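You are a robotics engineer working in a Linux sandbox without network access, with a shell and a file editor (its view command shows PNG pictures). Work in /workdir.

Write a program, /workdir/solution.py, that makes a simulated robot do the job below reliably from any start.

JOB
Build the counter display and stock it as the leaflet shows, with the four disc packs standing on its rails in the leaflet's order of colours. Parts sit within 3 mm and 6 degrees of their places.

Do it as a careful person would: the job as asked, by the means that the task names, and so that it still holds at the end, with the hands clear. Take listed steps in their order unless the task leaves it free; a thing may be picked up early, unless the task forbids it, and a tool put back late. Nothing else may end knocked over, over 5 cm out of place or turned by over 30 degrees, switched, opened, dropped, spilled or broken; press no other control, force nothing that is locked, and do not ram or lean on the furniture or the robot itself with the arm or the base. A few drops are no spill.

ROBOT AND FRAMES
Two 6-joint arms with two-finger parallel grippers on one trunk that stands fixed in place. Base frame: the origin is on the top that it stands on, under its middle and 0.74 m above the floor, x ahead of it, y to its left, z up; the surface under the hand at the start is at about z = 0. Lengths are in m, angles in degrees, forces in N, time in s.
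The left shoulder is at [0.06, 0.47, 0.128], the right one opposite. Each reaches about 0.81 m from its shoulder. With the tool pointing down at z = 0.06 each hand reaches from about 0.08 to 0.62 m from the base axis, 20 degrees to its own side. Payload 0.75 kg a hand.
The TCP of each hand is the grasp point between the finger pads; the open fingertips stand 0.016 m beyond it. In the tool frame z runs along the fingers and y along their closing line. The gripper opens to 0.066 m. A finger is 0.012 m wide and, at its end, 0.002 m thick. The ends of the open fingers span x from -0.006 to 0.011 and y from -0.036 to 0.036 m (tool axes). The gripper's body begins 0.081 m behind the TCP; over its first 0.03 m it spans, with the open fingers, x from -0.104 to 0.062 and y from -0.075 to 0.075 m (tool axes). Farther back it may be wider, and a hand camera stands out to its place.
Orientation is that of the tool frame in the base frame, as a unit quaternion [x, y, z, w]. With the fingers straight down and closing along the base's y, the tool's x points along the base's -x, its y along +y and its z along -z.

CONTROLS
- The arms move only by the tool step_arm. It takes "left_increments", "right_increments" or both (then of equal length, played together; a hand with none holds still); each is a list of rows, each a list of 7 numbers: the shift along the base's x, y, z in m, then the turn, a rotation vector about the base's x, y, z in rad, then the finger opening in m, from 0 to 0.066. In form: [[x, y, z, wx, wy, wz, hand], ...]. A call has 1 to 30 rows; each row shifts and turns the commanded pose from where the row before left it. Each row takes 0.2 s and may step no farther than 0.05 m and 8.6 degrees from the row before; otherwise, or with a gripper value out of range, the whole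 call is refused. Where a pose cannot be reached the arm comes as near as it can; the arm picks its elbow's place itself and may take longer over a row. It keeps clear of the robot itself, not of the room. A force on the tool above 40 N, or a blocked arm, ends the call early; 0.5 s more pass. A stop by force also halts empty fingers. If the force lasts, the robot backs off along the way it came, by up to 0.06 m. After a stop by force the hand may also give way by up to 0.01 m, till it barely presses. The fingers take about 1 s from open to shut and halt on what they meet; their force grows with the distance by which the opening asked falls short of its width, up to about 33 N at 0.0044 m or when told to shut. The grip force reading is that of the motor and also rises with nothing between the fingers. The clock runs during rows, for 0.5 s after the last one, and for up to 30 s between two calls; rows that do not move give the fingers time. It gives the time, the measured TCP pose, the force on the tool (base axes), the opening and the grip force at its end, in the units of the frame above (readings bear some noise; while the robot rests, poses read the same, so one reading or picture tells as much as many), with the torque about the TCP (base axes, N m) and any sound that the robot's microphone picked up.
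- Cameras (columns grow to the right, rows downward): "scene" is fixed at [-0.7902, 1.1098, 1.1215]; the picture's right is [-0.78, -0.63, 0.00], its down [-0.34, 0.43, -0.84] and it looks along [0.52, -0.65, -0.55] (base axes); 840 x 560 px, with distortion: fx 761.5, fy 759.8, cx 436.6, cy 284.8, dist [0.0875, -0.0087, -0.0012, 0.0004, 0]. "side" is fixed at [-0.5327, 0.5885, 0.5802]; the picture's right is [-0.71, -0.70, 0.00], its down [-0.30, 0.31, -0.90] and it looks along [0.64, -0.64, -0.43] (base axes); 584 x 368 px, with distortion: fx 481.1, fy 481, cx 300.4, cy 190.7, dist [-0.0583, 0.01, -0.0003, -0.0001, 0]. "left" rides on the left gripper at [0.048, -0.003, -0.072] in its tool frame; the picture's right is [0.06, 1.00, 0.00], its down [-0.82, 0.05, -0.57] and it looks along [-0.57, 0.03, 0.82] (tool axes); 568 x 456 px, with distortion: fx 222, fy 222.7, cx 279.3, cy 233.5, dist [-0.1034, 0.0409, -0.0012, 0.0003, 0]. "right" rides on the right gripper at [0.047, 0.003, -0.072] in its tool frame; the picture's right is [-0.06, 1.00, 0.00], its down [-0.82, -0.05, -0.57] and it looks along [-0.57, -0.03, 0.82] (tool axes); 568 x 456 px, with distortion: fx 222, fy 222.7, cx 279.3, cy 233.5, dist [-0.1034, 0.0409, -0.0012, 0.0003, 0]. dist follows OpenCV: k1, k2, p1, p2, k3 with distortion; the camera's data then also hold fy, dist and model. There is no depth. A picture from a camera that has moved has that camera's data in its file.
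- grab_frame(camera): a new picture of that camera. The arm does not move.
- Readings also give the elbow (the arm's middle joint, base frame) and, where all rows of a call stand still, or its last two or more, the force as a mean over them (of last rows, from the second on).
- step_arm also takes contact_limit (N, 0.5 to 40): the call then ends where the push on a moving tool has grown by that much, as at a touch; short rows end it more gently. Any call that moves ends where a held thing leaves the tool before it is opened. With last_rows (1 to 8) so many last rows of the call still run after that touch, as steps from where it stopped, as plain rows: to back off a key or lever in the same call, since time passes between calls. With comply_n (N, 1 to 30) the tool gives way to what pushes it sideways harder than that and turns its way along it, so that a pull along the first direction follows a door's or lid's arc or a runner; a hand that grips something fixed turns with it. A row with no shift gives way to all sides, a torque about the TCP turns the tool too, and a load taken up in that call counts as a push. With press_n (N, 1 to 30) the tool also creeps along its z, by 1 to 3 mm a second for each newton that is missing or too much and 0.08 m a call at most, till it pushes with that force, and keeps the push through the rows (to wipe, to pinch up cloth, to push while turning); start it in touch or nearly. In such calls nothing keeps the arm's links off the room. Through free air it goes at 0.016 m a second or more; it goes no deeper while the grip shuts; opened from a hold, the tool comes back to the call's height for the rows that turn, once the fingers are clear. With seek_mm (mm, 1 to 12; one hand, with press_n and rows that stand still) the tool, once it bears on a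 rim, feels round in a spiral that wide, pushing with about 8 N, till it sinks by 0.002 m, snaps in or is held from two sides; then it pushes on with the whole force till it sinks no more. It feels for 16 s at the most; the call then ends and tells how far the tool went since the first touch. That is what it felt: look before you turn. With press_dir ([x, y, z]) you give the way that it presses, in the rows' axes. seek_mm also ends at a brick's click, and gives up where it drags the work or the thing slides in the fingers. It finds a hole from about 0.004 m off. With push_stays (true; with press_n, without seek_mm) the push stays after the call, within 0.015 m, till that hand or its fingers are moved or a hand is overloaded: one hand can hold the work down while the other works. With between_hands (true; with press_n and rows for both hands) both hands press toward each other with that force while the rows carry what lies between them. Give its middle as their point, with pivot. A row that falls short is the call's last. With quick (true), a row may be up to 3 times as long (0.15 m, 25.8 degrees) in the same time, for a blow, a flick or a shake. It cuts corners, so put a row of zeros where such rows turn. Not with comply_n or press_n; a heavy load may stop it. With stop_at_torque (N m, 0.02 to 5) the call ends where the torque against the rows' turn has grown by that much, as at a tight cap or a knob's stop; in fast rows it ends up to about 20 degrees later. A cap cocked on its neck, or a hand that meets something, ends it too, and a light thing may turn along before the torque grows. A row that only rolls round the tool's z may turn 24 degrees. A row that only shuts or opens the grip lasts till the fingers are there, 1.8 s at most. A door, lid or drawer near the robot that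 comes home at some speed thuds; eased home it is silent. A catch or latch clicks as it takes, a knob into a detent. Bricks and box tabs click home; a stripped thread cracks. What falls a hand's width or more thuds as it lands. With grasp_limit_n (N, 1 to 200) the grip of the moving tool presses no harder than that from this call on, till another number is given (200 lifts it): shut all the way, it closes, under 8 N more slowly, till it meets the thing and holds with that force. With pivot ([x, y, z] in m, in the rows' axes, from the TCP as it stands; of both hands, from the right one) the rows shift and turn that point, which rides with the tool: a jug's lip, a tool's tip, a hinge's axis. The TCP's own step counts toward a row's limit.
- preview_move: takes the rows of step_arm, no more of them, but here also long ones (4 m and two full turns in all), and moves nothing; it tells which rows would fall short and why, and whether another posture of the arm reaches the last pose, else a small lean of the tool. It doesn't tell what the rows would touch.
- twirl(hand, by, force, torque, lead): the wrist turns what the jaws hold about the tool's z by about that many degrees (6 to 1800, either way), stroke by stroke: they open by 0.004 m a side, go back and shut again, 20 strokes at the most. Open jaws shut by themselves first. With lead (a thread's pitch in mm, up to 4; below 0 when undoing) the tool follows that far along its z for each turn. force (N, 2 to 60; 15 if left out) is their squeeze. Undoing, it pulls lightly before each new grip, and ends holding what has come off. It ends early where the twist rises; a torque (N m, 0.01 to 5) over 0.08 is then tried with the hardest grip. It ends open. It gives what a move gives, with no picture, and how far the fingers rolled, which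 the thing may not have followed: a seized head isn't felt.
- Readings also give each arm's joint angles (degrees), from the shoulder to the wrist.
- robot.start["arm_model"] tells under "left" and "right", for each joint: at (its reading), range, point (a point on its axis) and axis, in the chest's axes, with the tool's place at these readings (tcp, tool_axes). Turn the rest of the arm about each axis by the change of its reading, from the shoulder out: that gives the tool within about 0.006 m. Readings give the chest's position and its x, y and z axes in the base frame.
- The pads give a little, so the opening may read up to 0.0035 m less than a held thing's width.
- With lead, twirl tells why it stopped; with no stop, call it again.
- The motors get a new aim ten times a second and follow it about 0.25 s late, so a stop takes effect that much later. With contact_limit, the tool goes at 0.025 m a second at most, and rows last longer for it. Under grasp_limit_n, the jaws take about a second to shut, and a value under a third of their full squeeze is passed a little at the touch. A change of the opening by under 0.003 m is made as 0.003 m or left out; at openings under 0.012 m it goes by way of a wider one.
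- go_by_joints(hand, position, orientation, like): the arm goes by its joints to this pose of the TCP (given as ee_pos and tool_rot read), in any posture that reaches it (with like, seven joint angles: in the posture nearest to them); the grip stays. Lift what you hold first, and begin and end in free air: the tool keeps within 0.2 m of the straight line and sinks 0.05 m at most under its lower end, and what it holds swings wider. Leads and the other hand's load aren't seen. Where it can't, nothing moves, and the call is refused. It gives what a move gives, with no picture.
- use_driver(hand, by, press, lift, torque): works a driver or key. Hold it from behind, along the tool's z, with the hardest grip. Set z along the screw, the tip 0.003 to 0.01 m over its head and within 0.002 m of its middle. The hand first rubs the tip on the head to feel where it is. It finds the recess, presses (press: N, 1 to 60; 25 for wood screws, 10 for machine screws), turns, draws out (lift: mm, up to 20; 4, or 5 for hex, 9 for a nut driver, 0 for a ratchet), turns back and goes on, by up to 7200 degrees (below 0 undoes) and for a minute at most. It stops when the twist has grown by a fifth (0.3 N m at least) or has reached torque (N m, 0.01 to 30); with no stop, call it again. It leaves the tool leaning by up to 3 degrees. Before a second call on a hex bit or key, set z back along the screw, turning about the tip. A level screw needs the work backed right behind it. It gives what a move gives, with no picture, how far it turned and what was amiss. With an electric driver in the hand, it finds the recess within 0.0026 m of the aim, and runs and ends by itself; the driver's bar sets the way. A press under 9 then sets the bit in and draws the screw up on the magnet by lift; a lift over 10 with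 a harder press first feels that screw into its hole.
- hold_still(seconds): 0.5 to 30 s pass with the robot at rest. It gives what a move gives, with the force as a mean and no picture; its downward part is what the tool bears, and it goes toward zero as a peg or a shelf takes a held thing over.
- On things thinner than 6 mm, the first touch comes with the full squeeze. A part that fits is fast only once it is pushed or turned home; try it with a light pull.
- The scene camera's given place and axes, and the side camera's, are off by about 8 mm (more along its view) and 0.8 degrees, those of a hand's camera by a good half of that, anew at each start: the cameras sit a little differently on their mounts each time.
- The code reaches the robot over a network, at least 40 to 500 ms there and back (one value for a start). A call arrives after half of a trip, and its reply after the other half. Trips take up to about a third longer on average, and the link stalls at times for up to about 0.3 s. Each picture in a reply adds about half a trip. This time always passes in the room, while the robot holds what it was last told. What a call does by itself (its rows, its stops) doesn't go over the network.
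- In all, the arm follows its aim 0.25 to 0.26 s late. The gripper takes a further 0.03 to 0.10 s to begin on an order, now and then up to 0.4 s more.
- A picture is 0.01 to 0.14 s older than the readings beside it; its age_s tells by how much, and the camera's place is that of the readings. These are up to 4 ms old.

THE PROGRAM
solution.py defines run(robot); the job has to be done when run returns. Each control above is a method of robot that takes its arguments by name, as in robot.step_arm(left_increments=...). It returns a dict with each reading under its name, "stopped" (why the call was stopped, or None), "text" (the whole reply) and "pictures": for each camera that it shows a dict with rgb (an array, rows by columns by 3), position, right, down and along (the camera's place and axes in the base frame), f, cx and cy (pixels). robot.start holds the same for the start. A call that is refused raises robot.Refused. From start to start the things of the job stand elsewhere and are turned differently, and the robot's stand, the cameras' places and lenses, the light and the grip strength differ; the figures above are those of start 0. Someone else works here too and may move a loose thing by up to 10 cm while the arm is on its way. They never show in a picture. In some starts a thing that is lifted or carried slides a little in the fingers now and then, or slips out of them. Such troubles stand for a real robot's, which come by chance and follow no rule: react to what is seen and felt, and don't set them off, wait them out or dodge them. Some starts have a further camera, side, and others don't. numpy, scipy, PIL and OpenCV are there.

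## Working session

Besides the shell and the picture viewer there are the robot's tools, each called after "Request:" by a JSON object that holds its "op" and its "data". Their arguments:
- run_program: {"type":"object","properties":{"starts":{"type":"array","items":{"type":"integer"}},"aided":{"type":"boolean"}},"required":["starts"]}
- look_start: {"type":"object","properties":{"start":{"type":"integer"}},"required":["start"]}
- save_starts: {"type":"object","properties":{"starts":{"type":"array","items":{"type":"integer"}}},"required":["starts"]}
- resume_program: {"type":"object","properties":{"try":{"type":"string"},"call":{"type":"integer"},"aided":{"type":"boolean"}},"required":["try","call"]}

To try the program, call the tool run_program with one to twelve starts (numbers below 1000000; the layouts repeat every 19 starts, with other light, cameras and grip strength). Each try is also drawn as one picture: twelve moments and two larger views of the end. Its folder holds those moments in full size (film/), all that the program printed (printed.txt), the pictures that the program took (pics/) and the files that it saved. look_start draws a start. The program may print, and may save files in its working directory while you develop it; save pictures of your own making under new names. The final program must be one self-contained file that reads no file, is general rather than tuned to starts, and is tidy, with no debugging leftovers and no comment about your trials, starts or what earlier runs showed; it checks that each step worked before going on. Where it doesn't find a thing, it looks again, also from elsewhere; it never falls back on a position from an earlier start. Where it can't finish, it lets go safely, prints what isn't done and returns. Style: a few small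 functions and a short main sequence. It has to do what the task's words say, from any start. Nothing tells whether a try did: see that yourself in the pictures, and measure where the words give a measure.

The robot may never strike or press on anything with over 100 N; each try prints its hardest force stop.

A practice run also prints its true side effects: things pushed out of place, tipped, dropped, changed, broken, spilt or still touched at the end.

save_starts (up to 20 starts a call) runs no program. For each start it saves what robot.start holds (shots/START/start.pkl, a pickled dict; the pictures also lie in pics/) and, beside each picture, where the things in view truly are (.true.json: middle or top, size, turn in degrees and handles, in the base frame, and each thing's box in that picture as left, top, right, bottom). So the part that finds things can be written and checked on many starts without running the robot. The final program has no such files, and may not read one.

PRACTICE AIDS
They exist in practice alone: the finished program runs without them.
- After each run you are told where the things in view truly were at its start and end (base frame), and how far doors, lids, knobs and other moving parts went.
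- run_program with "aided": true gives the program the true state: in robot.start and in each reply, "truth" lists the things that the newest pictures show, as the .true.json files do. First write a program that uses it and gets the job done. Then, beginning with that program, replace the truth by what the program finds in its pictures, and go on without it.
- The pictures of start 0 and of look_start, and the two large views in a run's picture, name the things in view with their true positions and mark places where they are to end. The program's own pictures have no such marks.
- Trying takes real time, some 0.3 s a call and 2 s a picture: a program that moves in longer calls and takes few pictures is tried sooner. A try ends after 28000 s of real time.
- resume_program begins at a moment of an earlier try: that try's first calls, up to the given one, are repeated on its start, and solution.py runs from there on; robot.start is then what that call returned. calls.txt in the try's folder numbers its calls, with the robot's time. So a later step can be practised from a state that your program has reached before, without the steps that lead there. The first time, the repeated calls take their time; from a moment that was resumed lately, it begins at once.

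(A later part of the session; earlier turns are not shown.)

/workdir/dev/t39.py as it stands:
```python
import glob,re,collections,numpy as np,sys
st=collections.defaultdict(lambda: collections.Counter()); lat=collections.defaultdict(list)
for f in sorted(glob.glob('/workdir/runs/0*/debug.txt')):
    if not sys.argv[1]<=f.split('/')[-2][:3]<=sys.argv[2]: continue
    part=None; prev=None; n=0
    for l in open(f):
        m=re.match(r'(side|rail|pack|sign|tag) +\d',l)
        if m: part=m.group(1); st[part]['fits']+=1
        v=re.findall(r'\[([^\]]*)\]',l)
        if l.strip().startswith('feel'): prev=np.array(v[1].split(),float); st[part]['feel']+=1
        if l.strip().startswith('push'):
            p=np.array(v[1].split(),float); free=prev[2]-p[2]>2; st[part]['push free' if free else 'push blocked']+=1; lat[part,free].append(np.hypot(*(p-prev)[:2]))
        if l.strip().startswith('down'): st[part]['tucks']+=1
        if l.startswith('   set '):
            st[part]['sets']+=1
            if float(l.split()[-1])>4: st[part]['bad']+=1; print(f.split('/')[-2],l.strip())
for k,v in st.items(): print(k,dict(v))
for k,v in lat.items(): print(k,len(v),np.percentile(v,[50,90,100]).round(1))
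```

Request:
{"op": "run_program", "data": {"starts": [113,114,115,116,117,118,119,120]}}

```text
start 113: the program ran to its end; ended at 1397 s after 472 calls; force stops 0; side effects: none; picture: runs/043_start113/film.png
truly, at the start (base frame, m): display base middle [0.198, -0.03, 0.011], turned 101.0 degrees; display side middle [0.39, 0.228, 0.069], turned -83.0 degrees; display side middle [0.397, 0.174, 0.069], turned -83.0 degrees; price tag middle [0.398, 0.122, 0.025], turned -83.0 degrees; header sign middle [0.263, 0.251, 0.035], turned -85.0 degrees; beaded rail middle [0.23, -0.335, 0.019], turned -89.0 degrees; beaded rail middle [0.282, -0.334, 0.019], turned -89.0 degrees; disc pack middle [0.346, 0.035, 0.035], turned 50.0 degrees; disc pack middle [0.39, -0.071, 0.035], turned -88.0 degrees; disc pack middle [0.417, -0.486, 0.035], turned 137.0 degrees; disc pack middle [0.531, -0.409, 0.035], turned -49.0 degrees; parts rack middle [0.392, 0.173, 0.01], turned -83.0 degrees; sign rest middle [0.263, 0.251, 0.008], turned -85.0 degrees; rail rest middle [0.255, -0.334, 0.011], turned -89.0 degrees; pack rest middle [0.42, -0.295, 0.007], turned -90.0 degrees; leaflet middle [0.622, -0.037, 0.133], turned -91.0 degrees
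truly, at the end (base frame, m): display base middle [0.201, -0.025, 0.011], turned 103.0 degrees; display side middle [0.215, -0.121, 0.071], turned 103.0 degrees; display side middle [0.172, 0.068, 0.071], turned 103.0 degrees; price tag middle [0.259, -0.012, 0.027], turned 103.0 degrees; header sign middle [0.15, -0.036, 0.13], turned -77.0 degrees; beaded rail middle [0.184, -0.028, 0.042], turned -77.0 degrees; beaded rail middle [0.232, -0.017, 0.042], turned -77.0 degrees; disc pack middle [0.222, -0.084, 0.073], turned 103.0 degrees; disc pack middle [0.212, -0.042, 0.073], turned 103.0 degrees; disc pack middle [0.203, -0.002, 0.073], turned -77.0 degrees; disc pack middle [0.194, 0.037, 0.073], turned 103.0 degrees; rail rest middle [0.254, -0.335, 0.011], turned -89.0 degrees; sign rest middle [0.261, 0.25, 0.008], turned -85.0 degrees; pack rest middle [0.42, -0.295, 0.007], turned -90.0 degrees; parts rack middle [0.391, 0.175, 0.01], turned -83.0 degrees; clamp bar middle [0.265, -0.72, 0.016], turned -90.0 degrees
DONE 216

start 114: the program ran to its end; ended at 1536 s after 502 calls; force stops 0; side effects: none; picture: runs/043_start114/film.png
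truly, at the start (base frame, m): display base middle [0.238, 0.05, 0.011], turned -8.0 degrees; display side middle [0.351, 0.307, 0.069], turned -78.0 degrees; display side middle [0.363, 0.254, 0.069], turned -78.0 degrees; price tag middle [0.369, 0.202, 0.025], turned -78.0 degrees; header sign middle [0.215, 0.281, 0.035], turned -114.0 degrees; beaded rail middle [0.216, -0.246, 0.019], turned -86.0 degrees; beaded rail middle [0.268, -0.243, 0.019], turned -86.0 degrees; disc pack middle [0.269, -0.428, 0.035], turned -85.0 degrees; disc pack middle [0.04, -0.27, 0.035], turned 2.0 degrees; disc pack middle [0.1, -0.127, 0.035], turned -86.0 degrees; disc pack middle [0.425, -0.46, 0.035], turned -72.0 degrees; leaflet middle [0.569, -0.002, 0.133], turned -90.0 degrees; parts rack middle [0.358, 0.252, 0.01], turned -78.0 degrees; rail rest middle [0.241, -0.244, 0.011], turned -86.0 degrees; pack rest middle [0.37, -0.245, 0.007], turned -90.0 degrees; sign rest middle [0.215, 0.281, 0.008], turned -114.0 degrees
truly, at the end (base frame, m): display base middle [0.236, 0.05, 0.011], turned -8.0 degrees; display side middle [0.334, 0.044, 0.071], turned -8.0 degrees; display side middle [0.141, 0.071, 0.071], turned -8.0 degrees; price tag middle [0.228, -0.009, 0.027], turned -8.0 degrees; header sign middle [0.244, 0.102, 0.13], turned -8.0 degrees; beaded rail middle [0.239, 0.067, 0.042], turned 172.0 degrees; beaded rail middle [0.232, 0.018, 0.042], turned 172.0 degrees; disc pack middle [0.174, 0.051, 0.073], turned -8.0 degrees; disc pack middle [0.216, 0.045, 0.073], turned -8.0 degrees; disc pack middle [0.256, 0.04, 0.073], turned 172.0 degrees; disc pack middle [0.297, 0.034, 0.073], turned -8.0 degrees; sign rest middle [0.213, 0.282, 0.008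], turned -114.0 degrees; rail rest middle [0.24, -0.245, 0.011], turned -86.0 degrees; parts rack middle [0.357, 0.254, 0.01], turned -78.0 degrees; pack rest middle [0.37, -0.245, 0.007], turned -90.0 degrees; clamp bar middle [0.215, -0.67, 0.016], turned -90.0 degrees
DONE 231

start 115: the program ran to its end; ended at 1437 s after 491 calls; force stops 0; side effects: none; picture: runs/043_start115/film.png
truly, at the start (base frame, m): display base middle [0.259, 0.025, 0.011], turned -150.0 degrees; display side middle [0.365, 0.308, 0.069], turned -96.0 degrees; display side middle [0.359, 0.253, 0.069], turned -96.0 degrees; price tag middle [0.349, 0.202, 0.025], turned -96.0 degrees; header sign middle [0.236, 0.276, 0.035], turned -68.0 degrees; beaded rail middle [0.222, -0.29, 0.019], turned -88.0 degrees; beaded rail middle [0.274, -0.288, 0.019], turned -88.0 degrees; disc pack middle [0.144, -0.235, 0.035], turned 148.0 degrees; disc pack middle [0.557, -0.246, 0.035], turned 27.0 degrees; disc pack middle [0.455, -0.377, 0.035], turned -99.0 degrees; disc pack middle [0.374, -0.215, 0.04], turned -87.0 degrees; parts rack middle [0.354, 0.254, 0.01], turned -96.0 degrees; leaflet middle [0.548, 0.022, 0.133], turned -88.0 degrees; pack rest middle [0.376, -0.242, 0.007], turned -87.0 degrees; sign rest middle [0.236, 0.276, 0.008], turned -68.0 degrees; rail rest middle [0.247, -0.289, 0.011], turned -88.0 degrees
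truly, at the end (base frame, m): display base middle [0.264, 0.031, 0.011], turned -151.0 degrees; display side middle [0.353, 0.072, 0.071], turned -151.0 degrees; display side middle [0.183, -0.022, 0.071], turned -151.0 degrees; price tag middle [0.236, 0.084, 0.027], turned -151.0 degrees; header sign middle [0.29, -0.014, 0.13], turned -151.0 degrees; beaded rail middle [0.272, 0.016, 0.042], turned -151.0 degrees; beaded rail middle [0.249, 0.059, 0.042], turned 29.0 degrees; disc pack middle [0.315, 0.068, 0.073], turned -151.0 degrees; disc pack middle [0.279, 0.048, 0.073], turned 29.0 degrees; disc pack middle [0.243, 0.028, 0.073], turned -151.0 degrees; disc pack middle [0.207, 0.008, 0.073], turned 29.0 degrees; rail rest middle [0.246, -0.289, 0.011], turned -88.0 degrees; sign rest middle [0.235, 0.276, 0.008], turned -68.0 degrees; parts rack middle [0.356, 0.256, 0.01], turned -96.0 degrees; pack rest middle [0.375, -0.242, 0.007], turned -87.0 degrees; clamp bar middle [0.215, -0.67, 0.016], turned -90.0 degrees
DONE 210

start 116: the program ran to its end; ended at 1395 s after 474 calls; force stops 0; side effects: none; picture: runs/043_start116/film.png
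truly, at the start (base frame, m): display base middle [0.308, 0.02, 0.011], turned -90.0 degrees; display side middle [0.388, 0.349, 0.069], turned -112.0 degrees; display side middle [0.367, 0.298, 0.069], turned -112.0 degrees; price tag middle [0.343, 0.252, 0.025], turned -112.0 degrees; header sign middle [0.156, 0.218, 0.035], turned -88.0 degrees; beaded rail middle [0.146, -0.258, 0.019], turned -72.0 degrees; beaded rail middle [0.195, -0.243, 0.019], turned -72.0 degrees; disc pack middle [0.168, -0.042, 0.035], turned 126.0 degrees; disc pack middle [0.412, 0.006, 0.035], turned -13.0 degrees; disc pack middle [0.501, -0.388, 0.035], turned 21.0 degrees; disc pack middle [0.37, -0.154, 0.041], turned 60.0 degrees; parts rack middle [0.363, 0.3, 0.01], turned -112.0 degrees; pack rest middle [0.375, -0.241, 0.007], turned -87.0 degrees; leaflet middle [0.56, 0.058, 0.133], turned -91.0 degrees; rail rest middle [0.17, -0.251, 0.011], turned -72.0 degrees; sign rest middle [0.156, 0.218, 0.008], turned -88.0 degrees
truly, at the end (base frame, m): display base middle [0.307, 0.022, 0.011], turned -90.0 degrees; display side middle [0.314, -0.075, 0.071], turned -90.0 degrees; display side middle [0.314, 0.12, 0.071], turned -90.0 degrees; price tag middle [0.247, 0.022, 0.027], turned -90.0 degrees; header sign middle [0.36, 0.023, 0.13], turned 90.0 degrees; beaded rail middle [0.324, 0.022, 0.042], turned -90.0 degrees; beaded rail middle [0.275, 0.021, 0.042], turned -90.0 degrees; disc pack middle [0.299, 0.083, 0.073], turned 90.0 degrees; disc pack middle [0.299, 0.043, 0.073], turned -90.0 degrees; disc pack middle [0.299, 0.001, 0.073], turned -90.0 degrees; disc pack middle [0.299, -0.041, 0.073], turned 90.0 degrees; parts rack middle [0.36, 0.3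, 0.01], turned -113.0 degrees; rail rest middle [0.171, -0.25, 0.011], turned -73.0 degrees; sign rest middle [0.156, 0.218, 0.008], turned -88.0 degrees; pack rest middle [0.374, -0.241, 0.007], turned -87.0 degrees; clamp bar middle [0.215, -0.67, 0.016], turned -90.0 degrees
DONE 200

start 117: the program ran to its end; ended at 1447 s after 471 calls; force stops 0; side effects: none; picture: runs/043_start117/film.png
truly, at the start (base frame, m): display base middle [0.279, 0.02, 0.011], turned -87.0 degrees; display side middle [0.377, 0.349, 0.069], turned -112.0 degrees; display side middle [0.356, 0.299, 0.069], turned -112.0 degrees; price tag middle [0.332, 0.252, 0.025], turned -112.0 degrees; header sign middle [0.218, 0.317, 0.035], turned -79.0 degrees; beaded rail middle [0.202, -0.274, 0.019], turned -99.0 degrees; beaded rail middle [0.253, -0.282, 0.019], turned -99.0 degrees; disc pack middle [0.266, -0.454, 0.035], turned 14.0 degrees; disc pack middle [0.419, -0.07, 0.035], turned -156.0 degrees; disc pack middle [0.435, -0.38, 0.035], turned -19.0 degrees; disc pack middle [0.132, -0.017, 0.035], turned -140.0 degrees; parts rack middle [0.352, 0.301, 0.01], turned -112.0 degrees; leaflet middle [0.566, 0.034, 0.133], turned -87.0 degrees; sign rest middle [0.218, 0.317, 0.008], turned -79.0 degrees; pack rest middle [0.37, -0.245, 0.007], turned -90.0 degrees; rail rest middle [0.227, -0.278, 0.011], turned -99.0 degrees
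truly, at the end (base frame, m): display base middle [0.278, 0.023, 0.011], turned -86.0 degrees; display side middle [0.292, -0.073, 0.071], turned -87.0 degrees; display side middle [0.28, 0.12, 0.071], turned -87.0 degrees; price tag middle [0.219, 0.02, 0.027], turned -86.0 degrees; header sign middle [0.331, 0.026, 0.13], turned -87.0 degrees; beaded rail middle [0.295, 0.025, 0.042], turned -86.0 degrees; beaded rail middle [0.247, 0.022, 0.042], turned -86.0 degrees; disc pack middle [0.267, 0.085, 0.073], turned 94.0 degrees; disc pack middle [0.27, 0.045, 0.073], turned -86.0 degrees; disc pack middle [0.272, 0.004, 0.073], turned -86.0 degrees; disc pack middle [0.275, -0.038, 0.073], turned -86.0 degrees; sign rest middle [0.216, 0.317, 0.008], turned -79.0 degrees; rail rest middle [0.228, -0.279, 0.011], turned -99.0 degrees; parts rack middle [0.352, 0.301, 0.01], turned -113.0 degrees; pack rest middle [0.37, -0.245, 0.007], turned -90.0 degrees; clamp bar middle [0.215, -0.67, 0.016], turned -90.0 degrees
DONE 224

start 118: the program ran to its end; ended at 1374 s after 500 calls; force stops 0; side effects: none; picture: runs/043_start118/film.png
truly, at the start (base frame, m): display base middle [0.35, 0.019, 0.011], turned -101.0 degrees; display side middle [0.394, 0.35, 0.069], turned -88.0 degrees; display side middle [0.396, 0.295, 0.069], turned -88.0 degrees; price tag middle [0.393, 0.243, 0.025], turned -88.0 degrees; header sign middle [0.247, 0.332, 0.035], turned -125.0 degrees; beaded rail middle [0.162, -0.224, 0.019], turned -91.0 degrees; beaded rail middle [0.214, -0.225, 0.019], turned -91.0 degrees; disc pack middle [0.46, -0.367, 0.035], turned 92.0 degrees; disc pack middle [0.187, 0.125, 0.035], turned 45.0 degrees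; disc pack middle [0.283, -0.432, 0.035], turned -101.0 degrees; disc pack middle [0.214, 0.024, 0.035], turned -24.0 degrees; parts rack middle [0.391, 0.294, 0.01], turned -88.0 degrees; leaflet middle [0.559, -0.019, 0.133], turned -89.0 degrees; pack rest middle [0.37, -0.245, 0.007], turned -90.0 degrees; sign rest middle [0.247, 0.332, 0.008], turned -125.0 degrees; rail rest middle [0.187, -0.225, 0.011], turned -91.0 degrees
truly, at the end (base frame, m): display base middle [0.35, 0.023, 0.011], turned -101.0 degrees; display side middle [0.339, -0.074, 0.071], turned -101.0 degrees; display side middle [0.376, 0.117, 0.071], turned -101.0 degrees; price tag middle [0.291, 0.034, 0.027], turned -101.0 degrees; header sign middle [0.402, 0.013, 0.13], turned -101.0 degrees; beaded rail middle [0.367, 0.02, 0.042], turned -101.0 degrees; beaded rail middle [0.319, 0.029, 0.042], turned 79.0 degrees; disc pack middle [0.355, 0.085, 0.073], turned 79.0 degrees; disc pack middle [0.347, 0.045, 0.073], turned -101.0 degrees; disc pack middle [0.339, 0.005, 0.073], turned 79.0 degrees; disc pack middle [0.331, -0.037, 0.073], turned 79.0 degrees; sign rest middle [0.245, 0.333, 0.008], turned -125.0 degrees; parts rack middle [0.389, 0.298, 0.01], turned -88.0 degrees; rail rest middle [0.189, -0.225, 0.011], turned -92.0 degrees; pack rest middle [0.37, -0.245, 0.007], turned -90.0 degrees; clamp bar middle [0.215, -0.67, 0.016], turned -90.0 degrees
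DONE 190

start 119: the program ran to its end; ended at 1518 s after 487 calls; force stops 0; side effects: none; picture: runs/043_start119/film.png
truly, at the start (base frame, m): display base middle [0.236, -0.027, 0.011], turned -92.0 degrees; display side middle [0.409, 0.286, 0.069], turned -80.0 degrees; display side middle [0.418, 0.232, 0.069], turned -80.0 degrees; price tag middle [0.422, 0.18, 0.025], turned -80.0 degrees; header sign middle [0.256, 0.268, 0.035], turned -79.0 degrees; beaded rail middle [0.194, -0.277, 0.019], turned -108.0 degrees; beaded rail middle [0.243, -0.293, 0.019], turned -108.0 degrees; disc pack middle [0.485, -0.327, 0.035], turned 146.0 degrees; disc pack middle [0.41, -0.405, 0.035], turned 141.0 degrees; disc pack middle [0.394, -0.061, 0.035], turned -28.0 degrees; disc pack middle [0.36, 0.054, 0.035], turned -44.0 degrees; parts rack middle [0.414, 0.231, 0.01], turned -80.0 degrees; pack rest middle [0.394, -0.276, 0.007], turned -85.0 degrees; sign rest middle [0.256, 0.268, 0.008], turned -79.0 degrees; rail rest middle [0.218, -0.285, 0.011], turned -108.0 degrees; leaflet middle [0.619, -0.03, 0.133], turned -90.0 degrees
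truly, at the end (base frame, m): display base middle [0.233, -0.027, 0.011], turned -93.0 degrees; display side middle [0.236, -0.124, 0.071], turned -93.0 degrees; display side middle [0.246, 0.07, 0.071], turned -93.0 degrees; price tag middle [0.174, -0.024, 0.027], turned -93.0 degrees; header sign middle [0.286, -0.029, 0.13], turned -93.0 degrees; beaded rail middle [0.251, -0.027, 0.042], turned -93.0 degrees; beaded rail middle [0.202, -0.025, 0.042], turned 87.0 degrees; disc pack middle [0.229, 0.036, 0.073], turned 87.0 degrees; disc pack middle [0.227, -0.006, 0.073], turned -93.0 degrees; disc pack middle [0.225, -0.046, 0.073], turned 87.0 degrees; disc pack middle [0.223, -0.088, 0.073], turned -93.0 degrees; rail rest middle [0.217, -0.285, 0.011], turned -108.0 degrees; sign rest middle [0.252, 0.267, 0.008], turned -80.0 degrees; pack rest middle [0.394, -0.276, 0.007], turned -85.0 degrees; parts rack middle [0.413, 0.235, 0.01], turned -80.0 degrees; clamp bar middle [0.265, -0.72, 0.016], turned -90.0 degrees
DONE 219

start 120: the program ran to its end; ended at 1518 s after 528 calls; force stops 0; side effects: none; picture: runs/043_start120/film.png
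truly, at the start (base frame, m): display base middle [0.411, -0.016, 0.011], turned 98.0 degrees; display side middle [0.396, 0.262, 0.069], turned -85.0 degrees; display side middle [0.401, 0.207, 0.069], turned -85.0 degrees; price tag middle [0.401, 0.155, 0.025], turned -85.0 degrees; header sign middle [0.262, 0.244, 0.035], turned -97.0 degrees; beaded rail middle [0.279, -0.35, 0.019], turned -80.0 degrees; beaded rail middle [0.33, -0.341, 0.019], turned -80.0 degrees; disc pack middle [0.412, -0.518, 0.035], turned -6.0 degrees; disc pack middle [0.221, -0.147, 0.035], turned 15.0 degrees; disc pack middle [0.539, -0.376, 0.035], turned -21.0 degrees; disc pack middle [0.117, -0.284, 0.035], turned -57.0 degrees; pack rest middle [0.42, -0.295, 0.007], turned -90.0 degrees; rail rest middle [0.304, -0.346, 0.011], turned -80.0 degrees; parts rack middle [0.396, 0.207, 0.01], turned -85.0 degrees; sign rest middle [0.262, 0.244, 0.008], turned -97.0 degrees; leaflet middle [0.621, -0.005, 0.133], turned -88.0 degrees
truly, at the end (base frame, m): display base middle [0.297, -0.006, 0.011], turned 162.0 degrees; display side middle [0.203, 0.016, 0.071], turned 162.0 degrees; display side middle [0.388, -0.043, 0.071], turned 162.0 degrees; price tag middle [0.315, 0.051, 0.027], turned 162.0 degrees; header sign middle [0.282, -0.056, 0.13], turned -18.0 degrees; beaded rail middle [0.292, -0.022, 0.042], turned -18.0 degrees; beaded rail middle [0.307, 0.024, 0.042], turned -18.0 degrees; disc pack middle [0.359, -0.018, 0.073], turned 162.0 degrees; disc pack middle [0.32, -0.006, 0.073], turned 162.0 degrees; disc pack middle [0.28, 0.007, 0.073], turned 162.0 degrees; disc pack middle [0.239, 0.02, 0.073], turned -18.0 degrees; rail rest middle [0.306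, -0.345, 0.011], turned -80.0 degrees; sign rest middle [0.262, 0.244, 0.008], turned -97.0 degrees; pack rest middle [0.42, -0.295, 0.007], turned -90.0 degrees; parts rack middle [0.395, 0.209, 0.01], turned -85.0 degrees; clamp bar middle [0.265, -0.72, 0.016], turned -90.0 degrees
DONE 233
```

View /workdir/runs/043_start120/film.png

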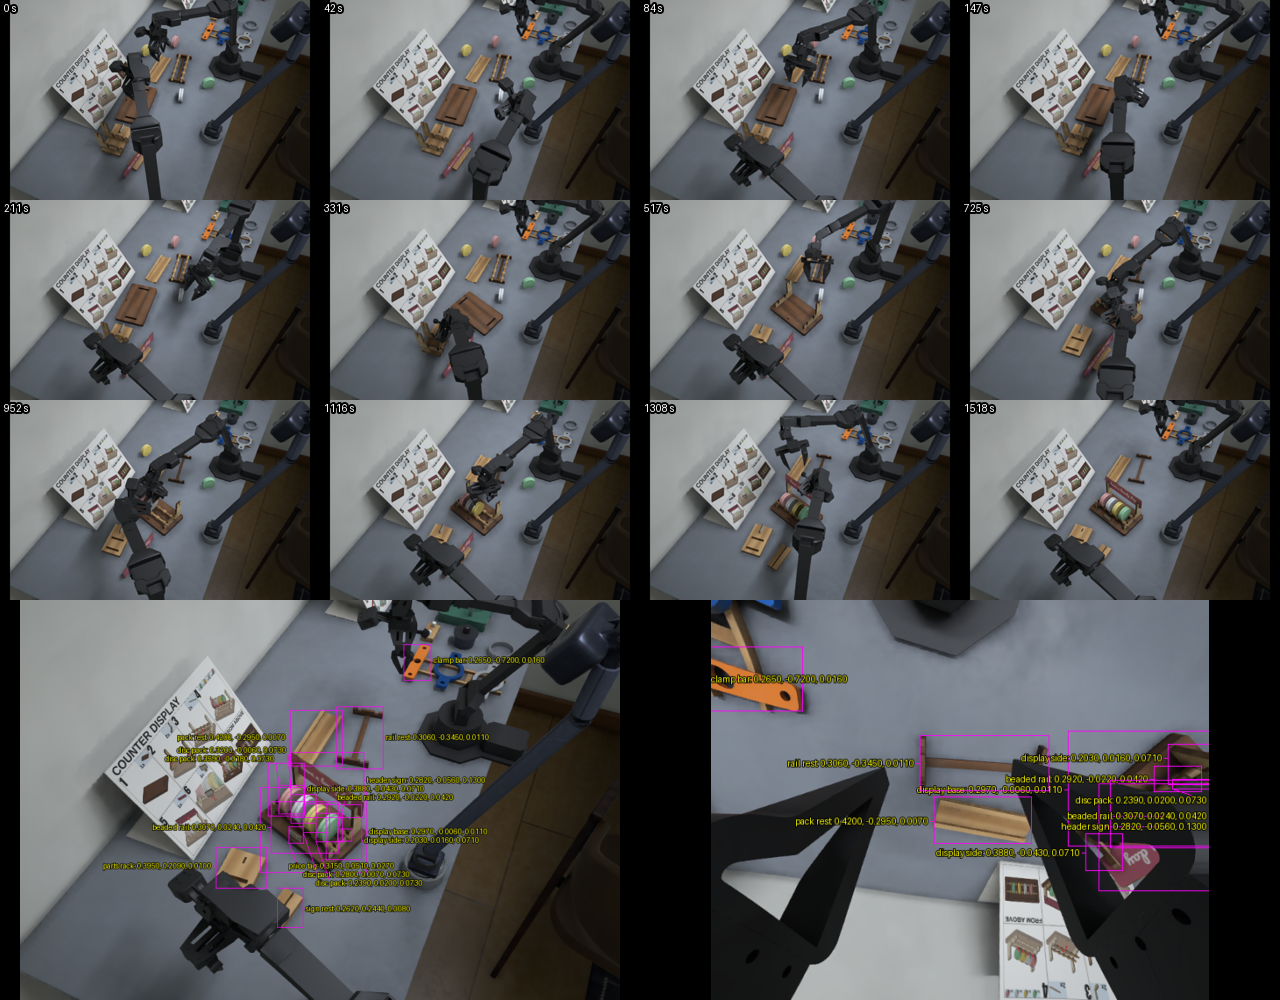

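```bash
cd /workdir; python dev/t39.py 43 43 2>&1 | tail -30; grep -h "approach" runs/043_*/debug.txt | sort | uniq -c; grep -c TROUBLE runs/043_*/debug.txt
```

```text
      2       approach (100, 70, 28)
      3       approach (100, 70, 44)
     50       approach (130, 100, 70, 28)
     16       approach (130, 100, 70, 30)
      4       approach (130, 100, 70, 44)
      3       approach (28,)
     56       approach (43, 36, 28)
      1       approach (44,)
     16       approach (45, 38, 30)
      8       approach (59, 52, 44)
      1       approach (70, 28)
runs/043_start113/debug.txt:0
runs/043_start114/debug.txt:0
runs/043_start115/debug.txt:0
runs/043_start116/debug.txt:0
runs/043_start117/debug.txt:0
runs/043_start118/debug.txt:0
runs/043_start119/debug.txt:0
runs/043_start120/debug.txt:0
```

```bash
cd /workdir; cat dev/t39.py | head -30; cat > dev/t43.py <<'EOF'
"""Attempts per fit, and inspection figures."""
import sys,glob,re,collections
lo,hi=map(int,sys.argv[1:3]); C=collections.defaultdict(collections.Counter); I=collections.defaultdict(list)
for f in sorted(glob.glob('/workdir/runs/*/debug.txt')):
    run=f.split('/')[-2]
    if not lo<=int(run[:3])<=hi: continue
    name=None; n=0; notes=[]
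    def flush():
        if name and n:
            C[name][n]+=1
            if n>1: notes.append(f'{name}x{n}')
    prev=''
    for l in open(f):
        m=re.match(r'(side|rail|pack|sign|tag) ',l)
        if m: flush(); name=m[1]; n=0
        if (l.startswith('      down') or l.startswith('      feel')) and prev.startswith('      grip'): n+=1
        if l.startswith('   inspected'):
            w=l.split(); I[w[1]].append((float(w[2]),float(w[-1])))
            if float(w[-1])>2.4 or float(w[2])<0.55: notes.append(f'[{w[1]} m{w[2]} {w[-1]}mm]')
        if l.startswith('TROUBLE') or l.startswith('GAVE') or l.startswith('A view'): notes.append(l.strip())
        prev=l
    flush(); print(run,*notes)
for k in C: print(k,dict(sorted(C[k].items())))
EOF
python dev/t43.py 41 43
```

```text
import glob,re,collections,numpy as np,sys
st=collections.defaultdict(lambda: collections.Counter()); lat=collections.defaultdict(list)
for f in sorted(glob.glob('/workdir/runs/0*/debug.txt')):
    if not sys.argv[1]<=f.split('/')[-2][:3]<=sys.argv[2]: continue
    part=None; prev=None; n=0
    for l in open(f):
        m=re.match(r'(side|rail|pack|sign|tag) +\d',l)
        if m: part=m.group(1); st[part]['fits']+=1
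        v=re.findall(r'\[([^\]]*)\]',l)
        if l.strip().startswith('feel'): prev=np.array(v[1].split(),float); st[part]['feel']+=1
        if l.strip().startswith('push'):
            p=np.array(v[1].split(),float); free=prev[2]-p[2]>2; st[part]['push free' if free else 'push blocked']+=1; lat[part,free].append(np.hypot(*(p-prev)[:2]))
        if l.strip().startswith('down'): st[part]['tucks']+=1
        if l.startswith('   set '):
            st[part]['sets']+=1
            if float(l.split()[-1])>4: st[part]['bad']+=1; print(f.split('/')[-2],l.strip())
for k,v in st.items(): print(k,dict(v))
for k,v in lat.items(): print(k,len(v),np.percentile(v,[50,90,100]).round(1))
041_start102 TROUBLE 144 1 the base is not where it was TROUBLE 358 6 the base is not where it was TROUBLE 468 8 the base is not where it was [pack m0.84 3.1mm]
041_start107 TROUBLE 172 2 the base is not where it was TROUBLE 320 5 the base is not where it was [pack m0.79 2.5mm] TROUBLE 419 7 the base is not where it was TROUBLE 524 9 the base is not where it was [pack m0.93 5.3mm]
041_start108
041_start109 TROUBLE 104 0 the left arm was stopped: stopped in row 5 (left hand): the held thing left the tool; the commanded pose is now the measured one TROUBLE 178 0 the side did not go in sidex3 TROUBLE 224 0 the side did not go in sidex3 TROUBLE 267 0 the side did not go in sidex3 TROUBLE 313 0 the side did not go in sidex3 TROUBLE 359 0 the side did not go in sidex3 TROUBLE 403 0 the side did not go in sidex3 TROUBLE 444 0 the side did not go in sidex3 TROUBLE 489 0 the side did not go in sidex3 TROUBLE 536 0 the side did not go in sidex3 TROUBLE 579 0 the side did not go in sidex3 GAVE UP the side did not go in sidex3
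041_start110 TROUBLE 508 8 the base is not where it was TROUBLE 574 8 not found: base TROUBLE 640 8 not found: base TROUBLE 697 8 not found: base TROUBLE 759 8 not found: base TROUBLE 817 8 not found: base signx3
041_start99 TROUBLE 96 0 the base is not where it was TROUBLE 235 3 the rail rest is not where it was TROUBLE 366 5 the base is not where it was TROUBLE 455 7 the pack is not where it was [pack m0.75 4.4mm] [pack m0.75 4.1mm] TROUBLE 598 9 the rack is not where it was
042_start109
042_start110
042_start111 TROUBLE 492 8 the sign did not go in signx3 signx3
042_start112
042_start83
042_start96
043_start113
043_start114 tagx2
043_start115
043_start116
043_start117
043_start118
043_start119
043_start120
side {1: 38, 3: 11}
rail {1: 38}
pack {1: 76}
sign {1: 17, 3: 3}
tag {1: 17, 2: 1}
```

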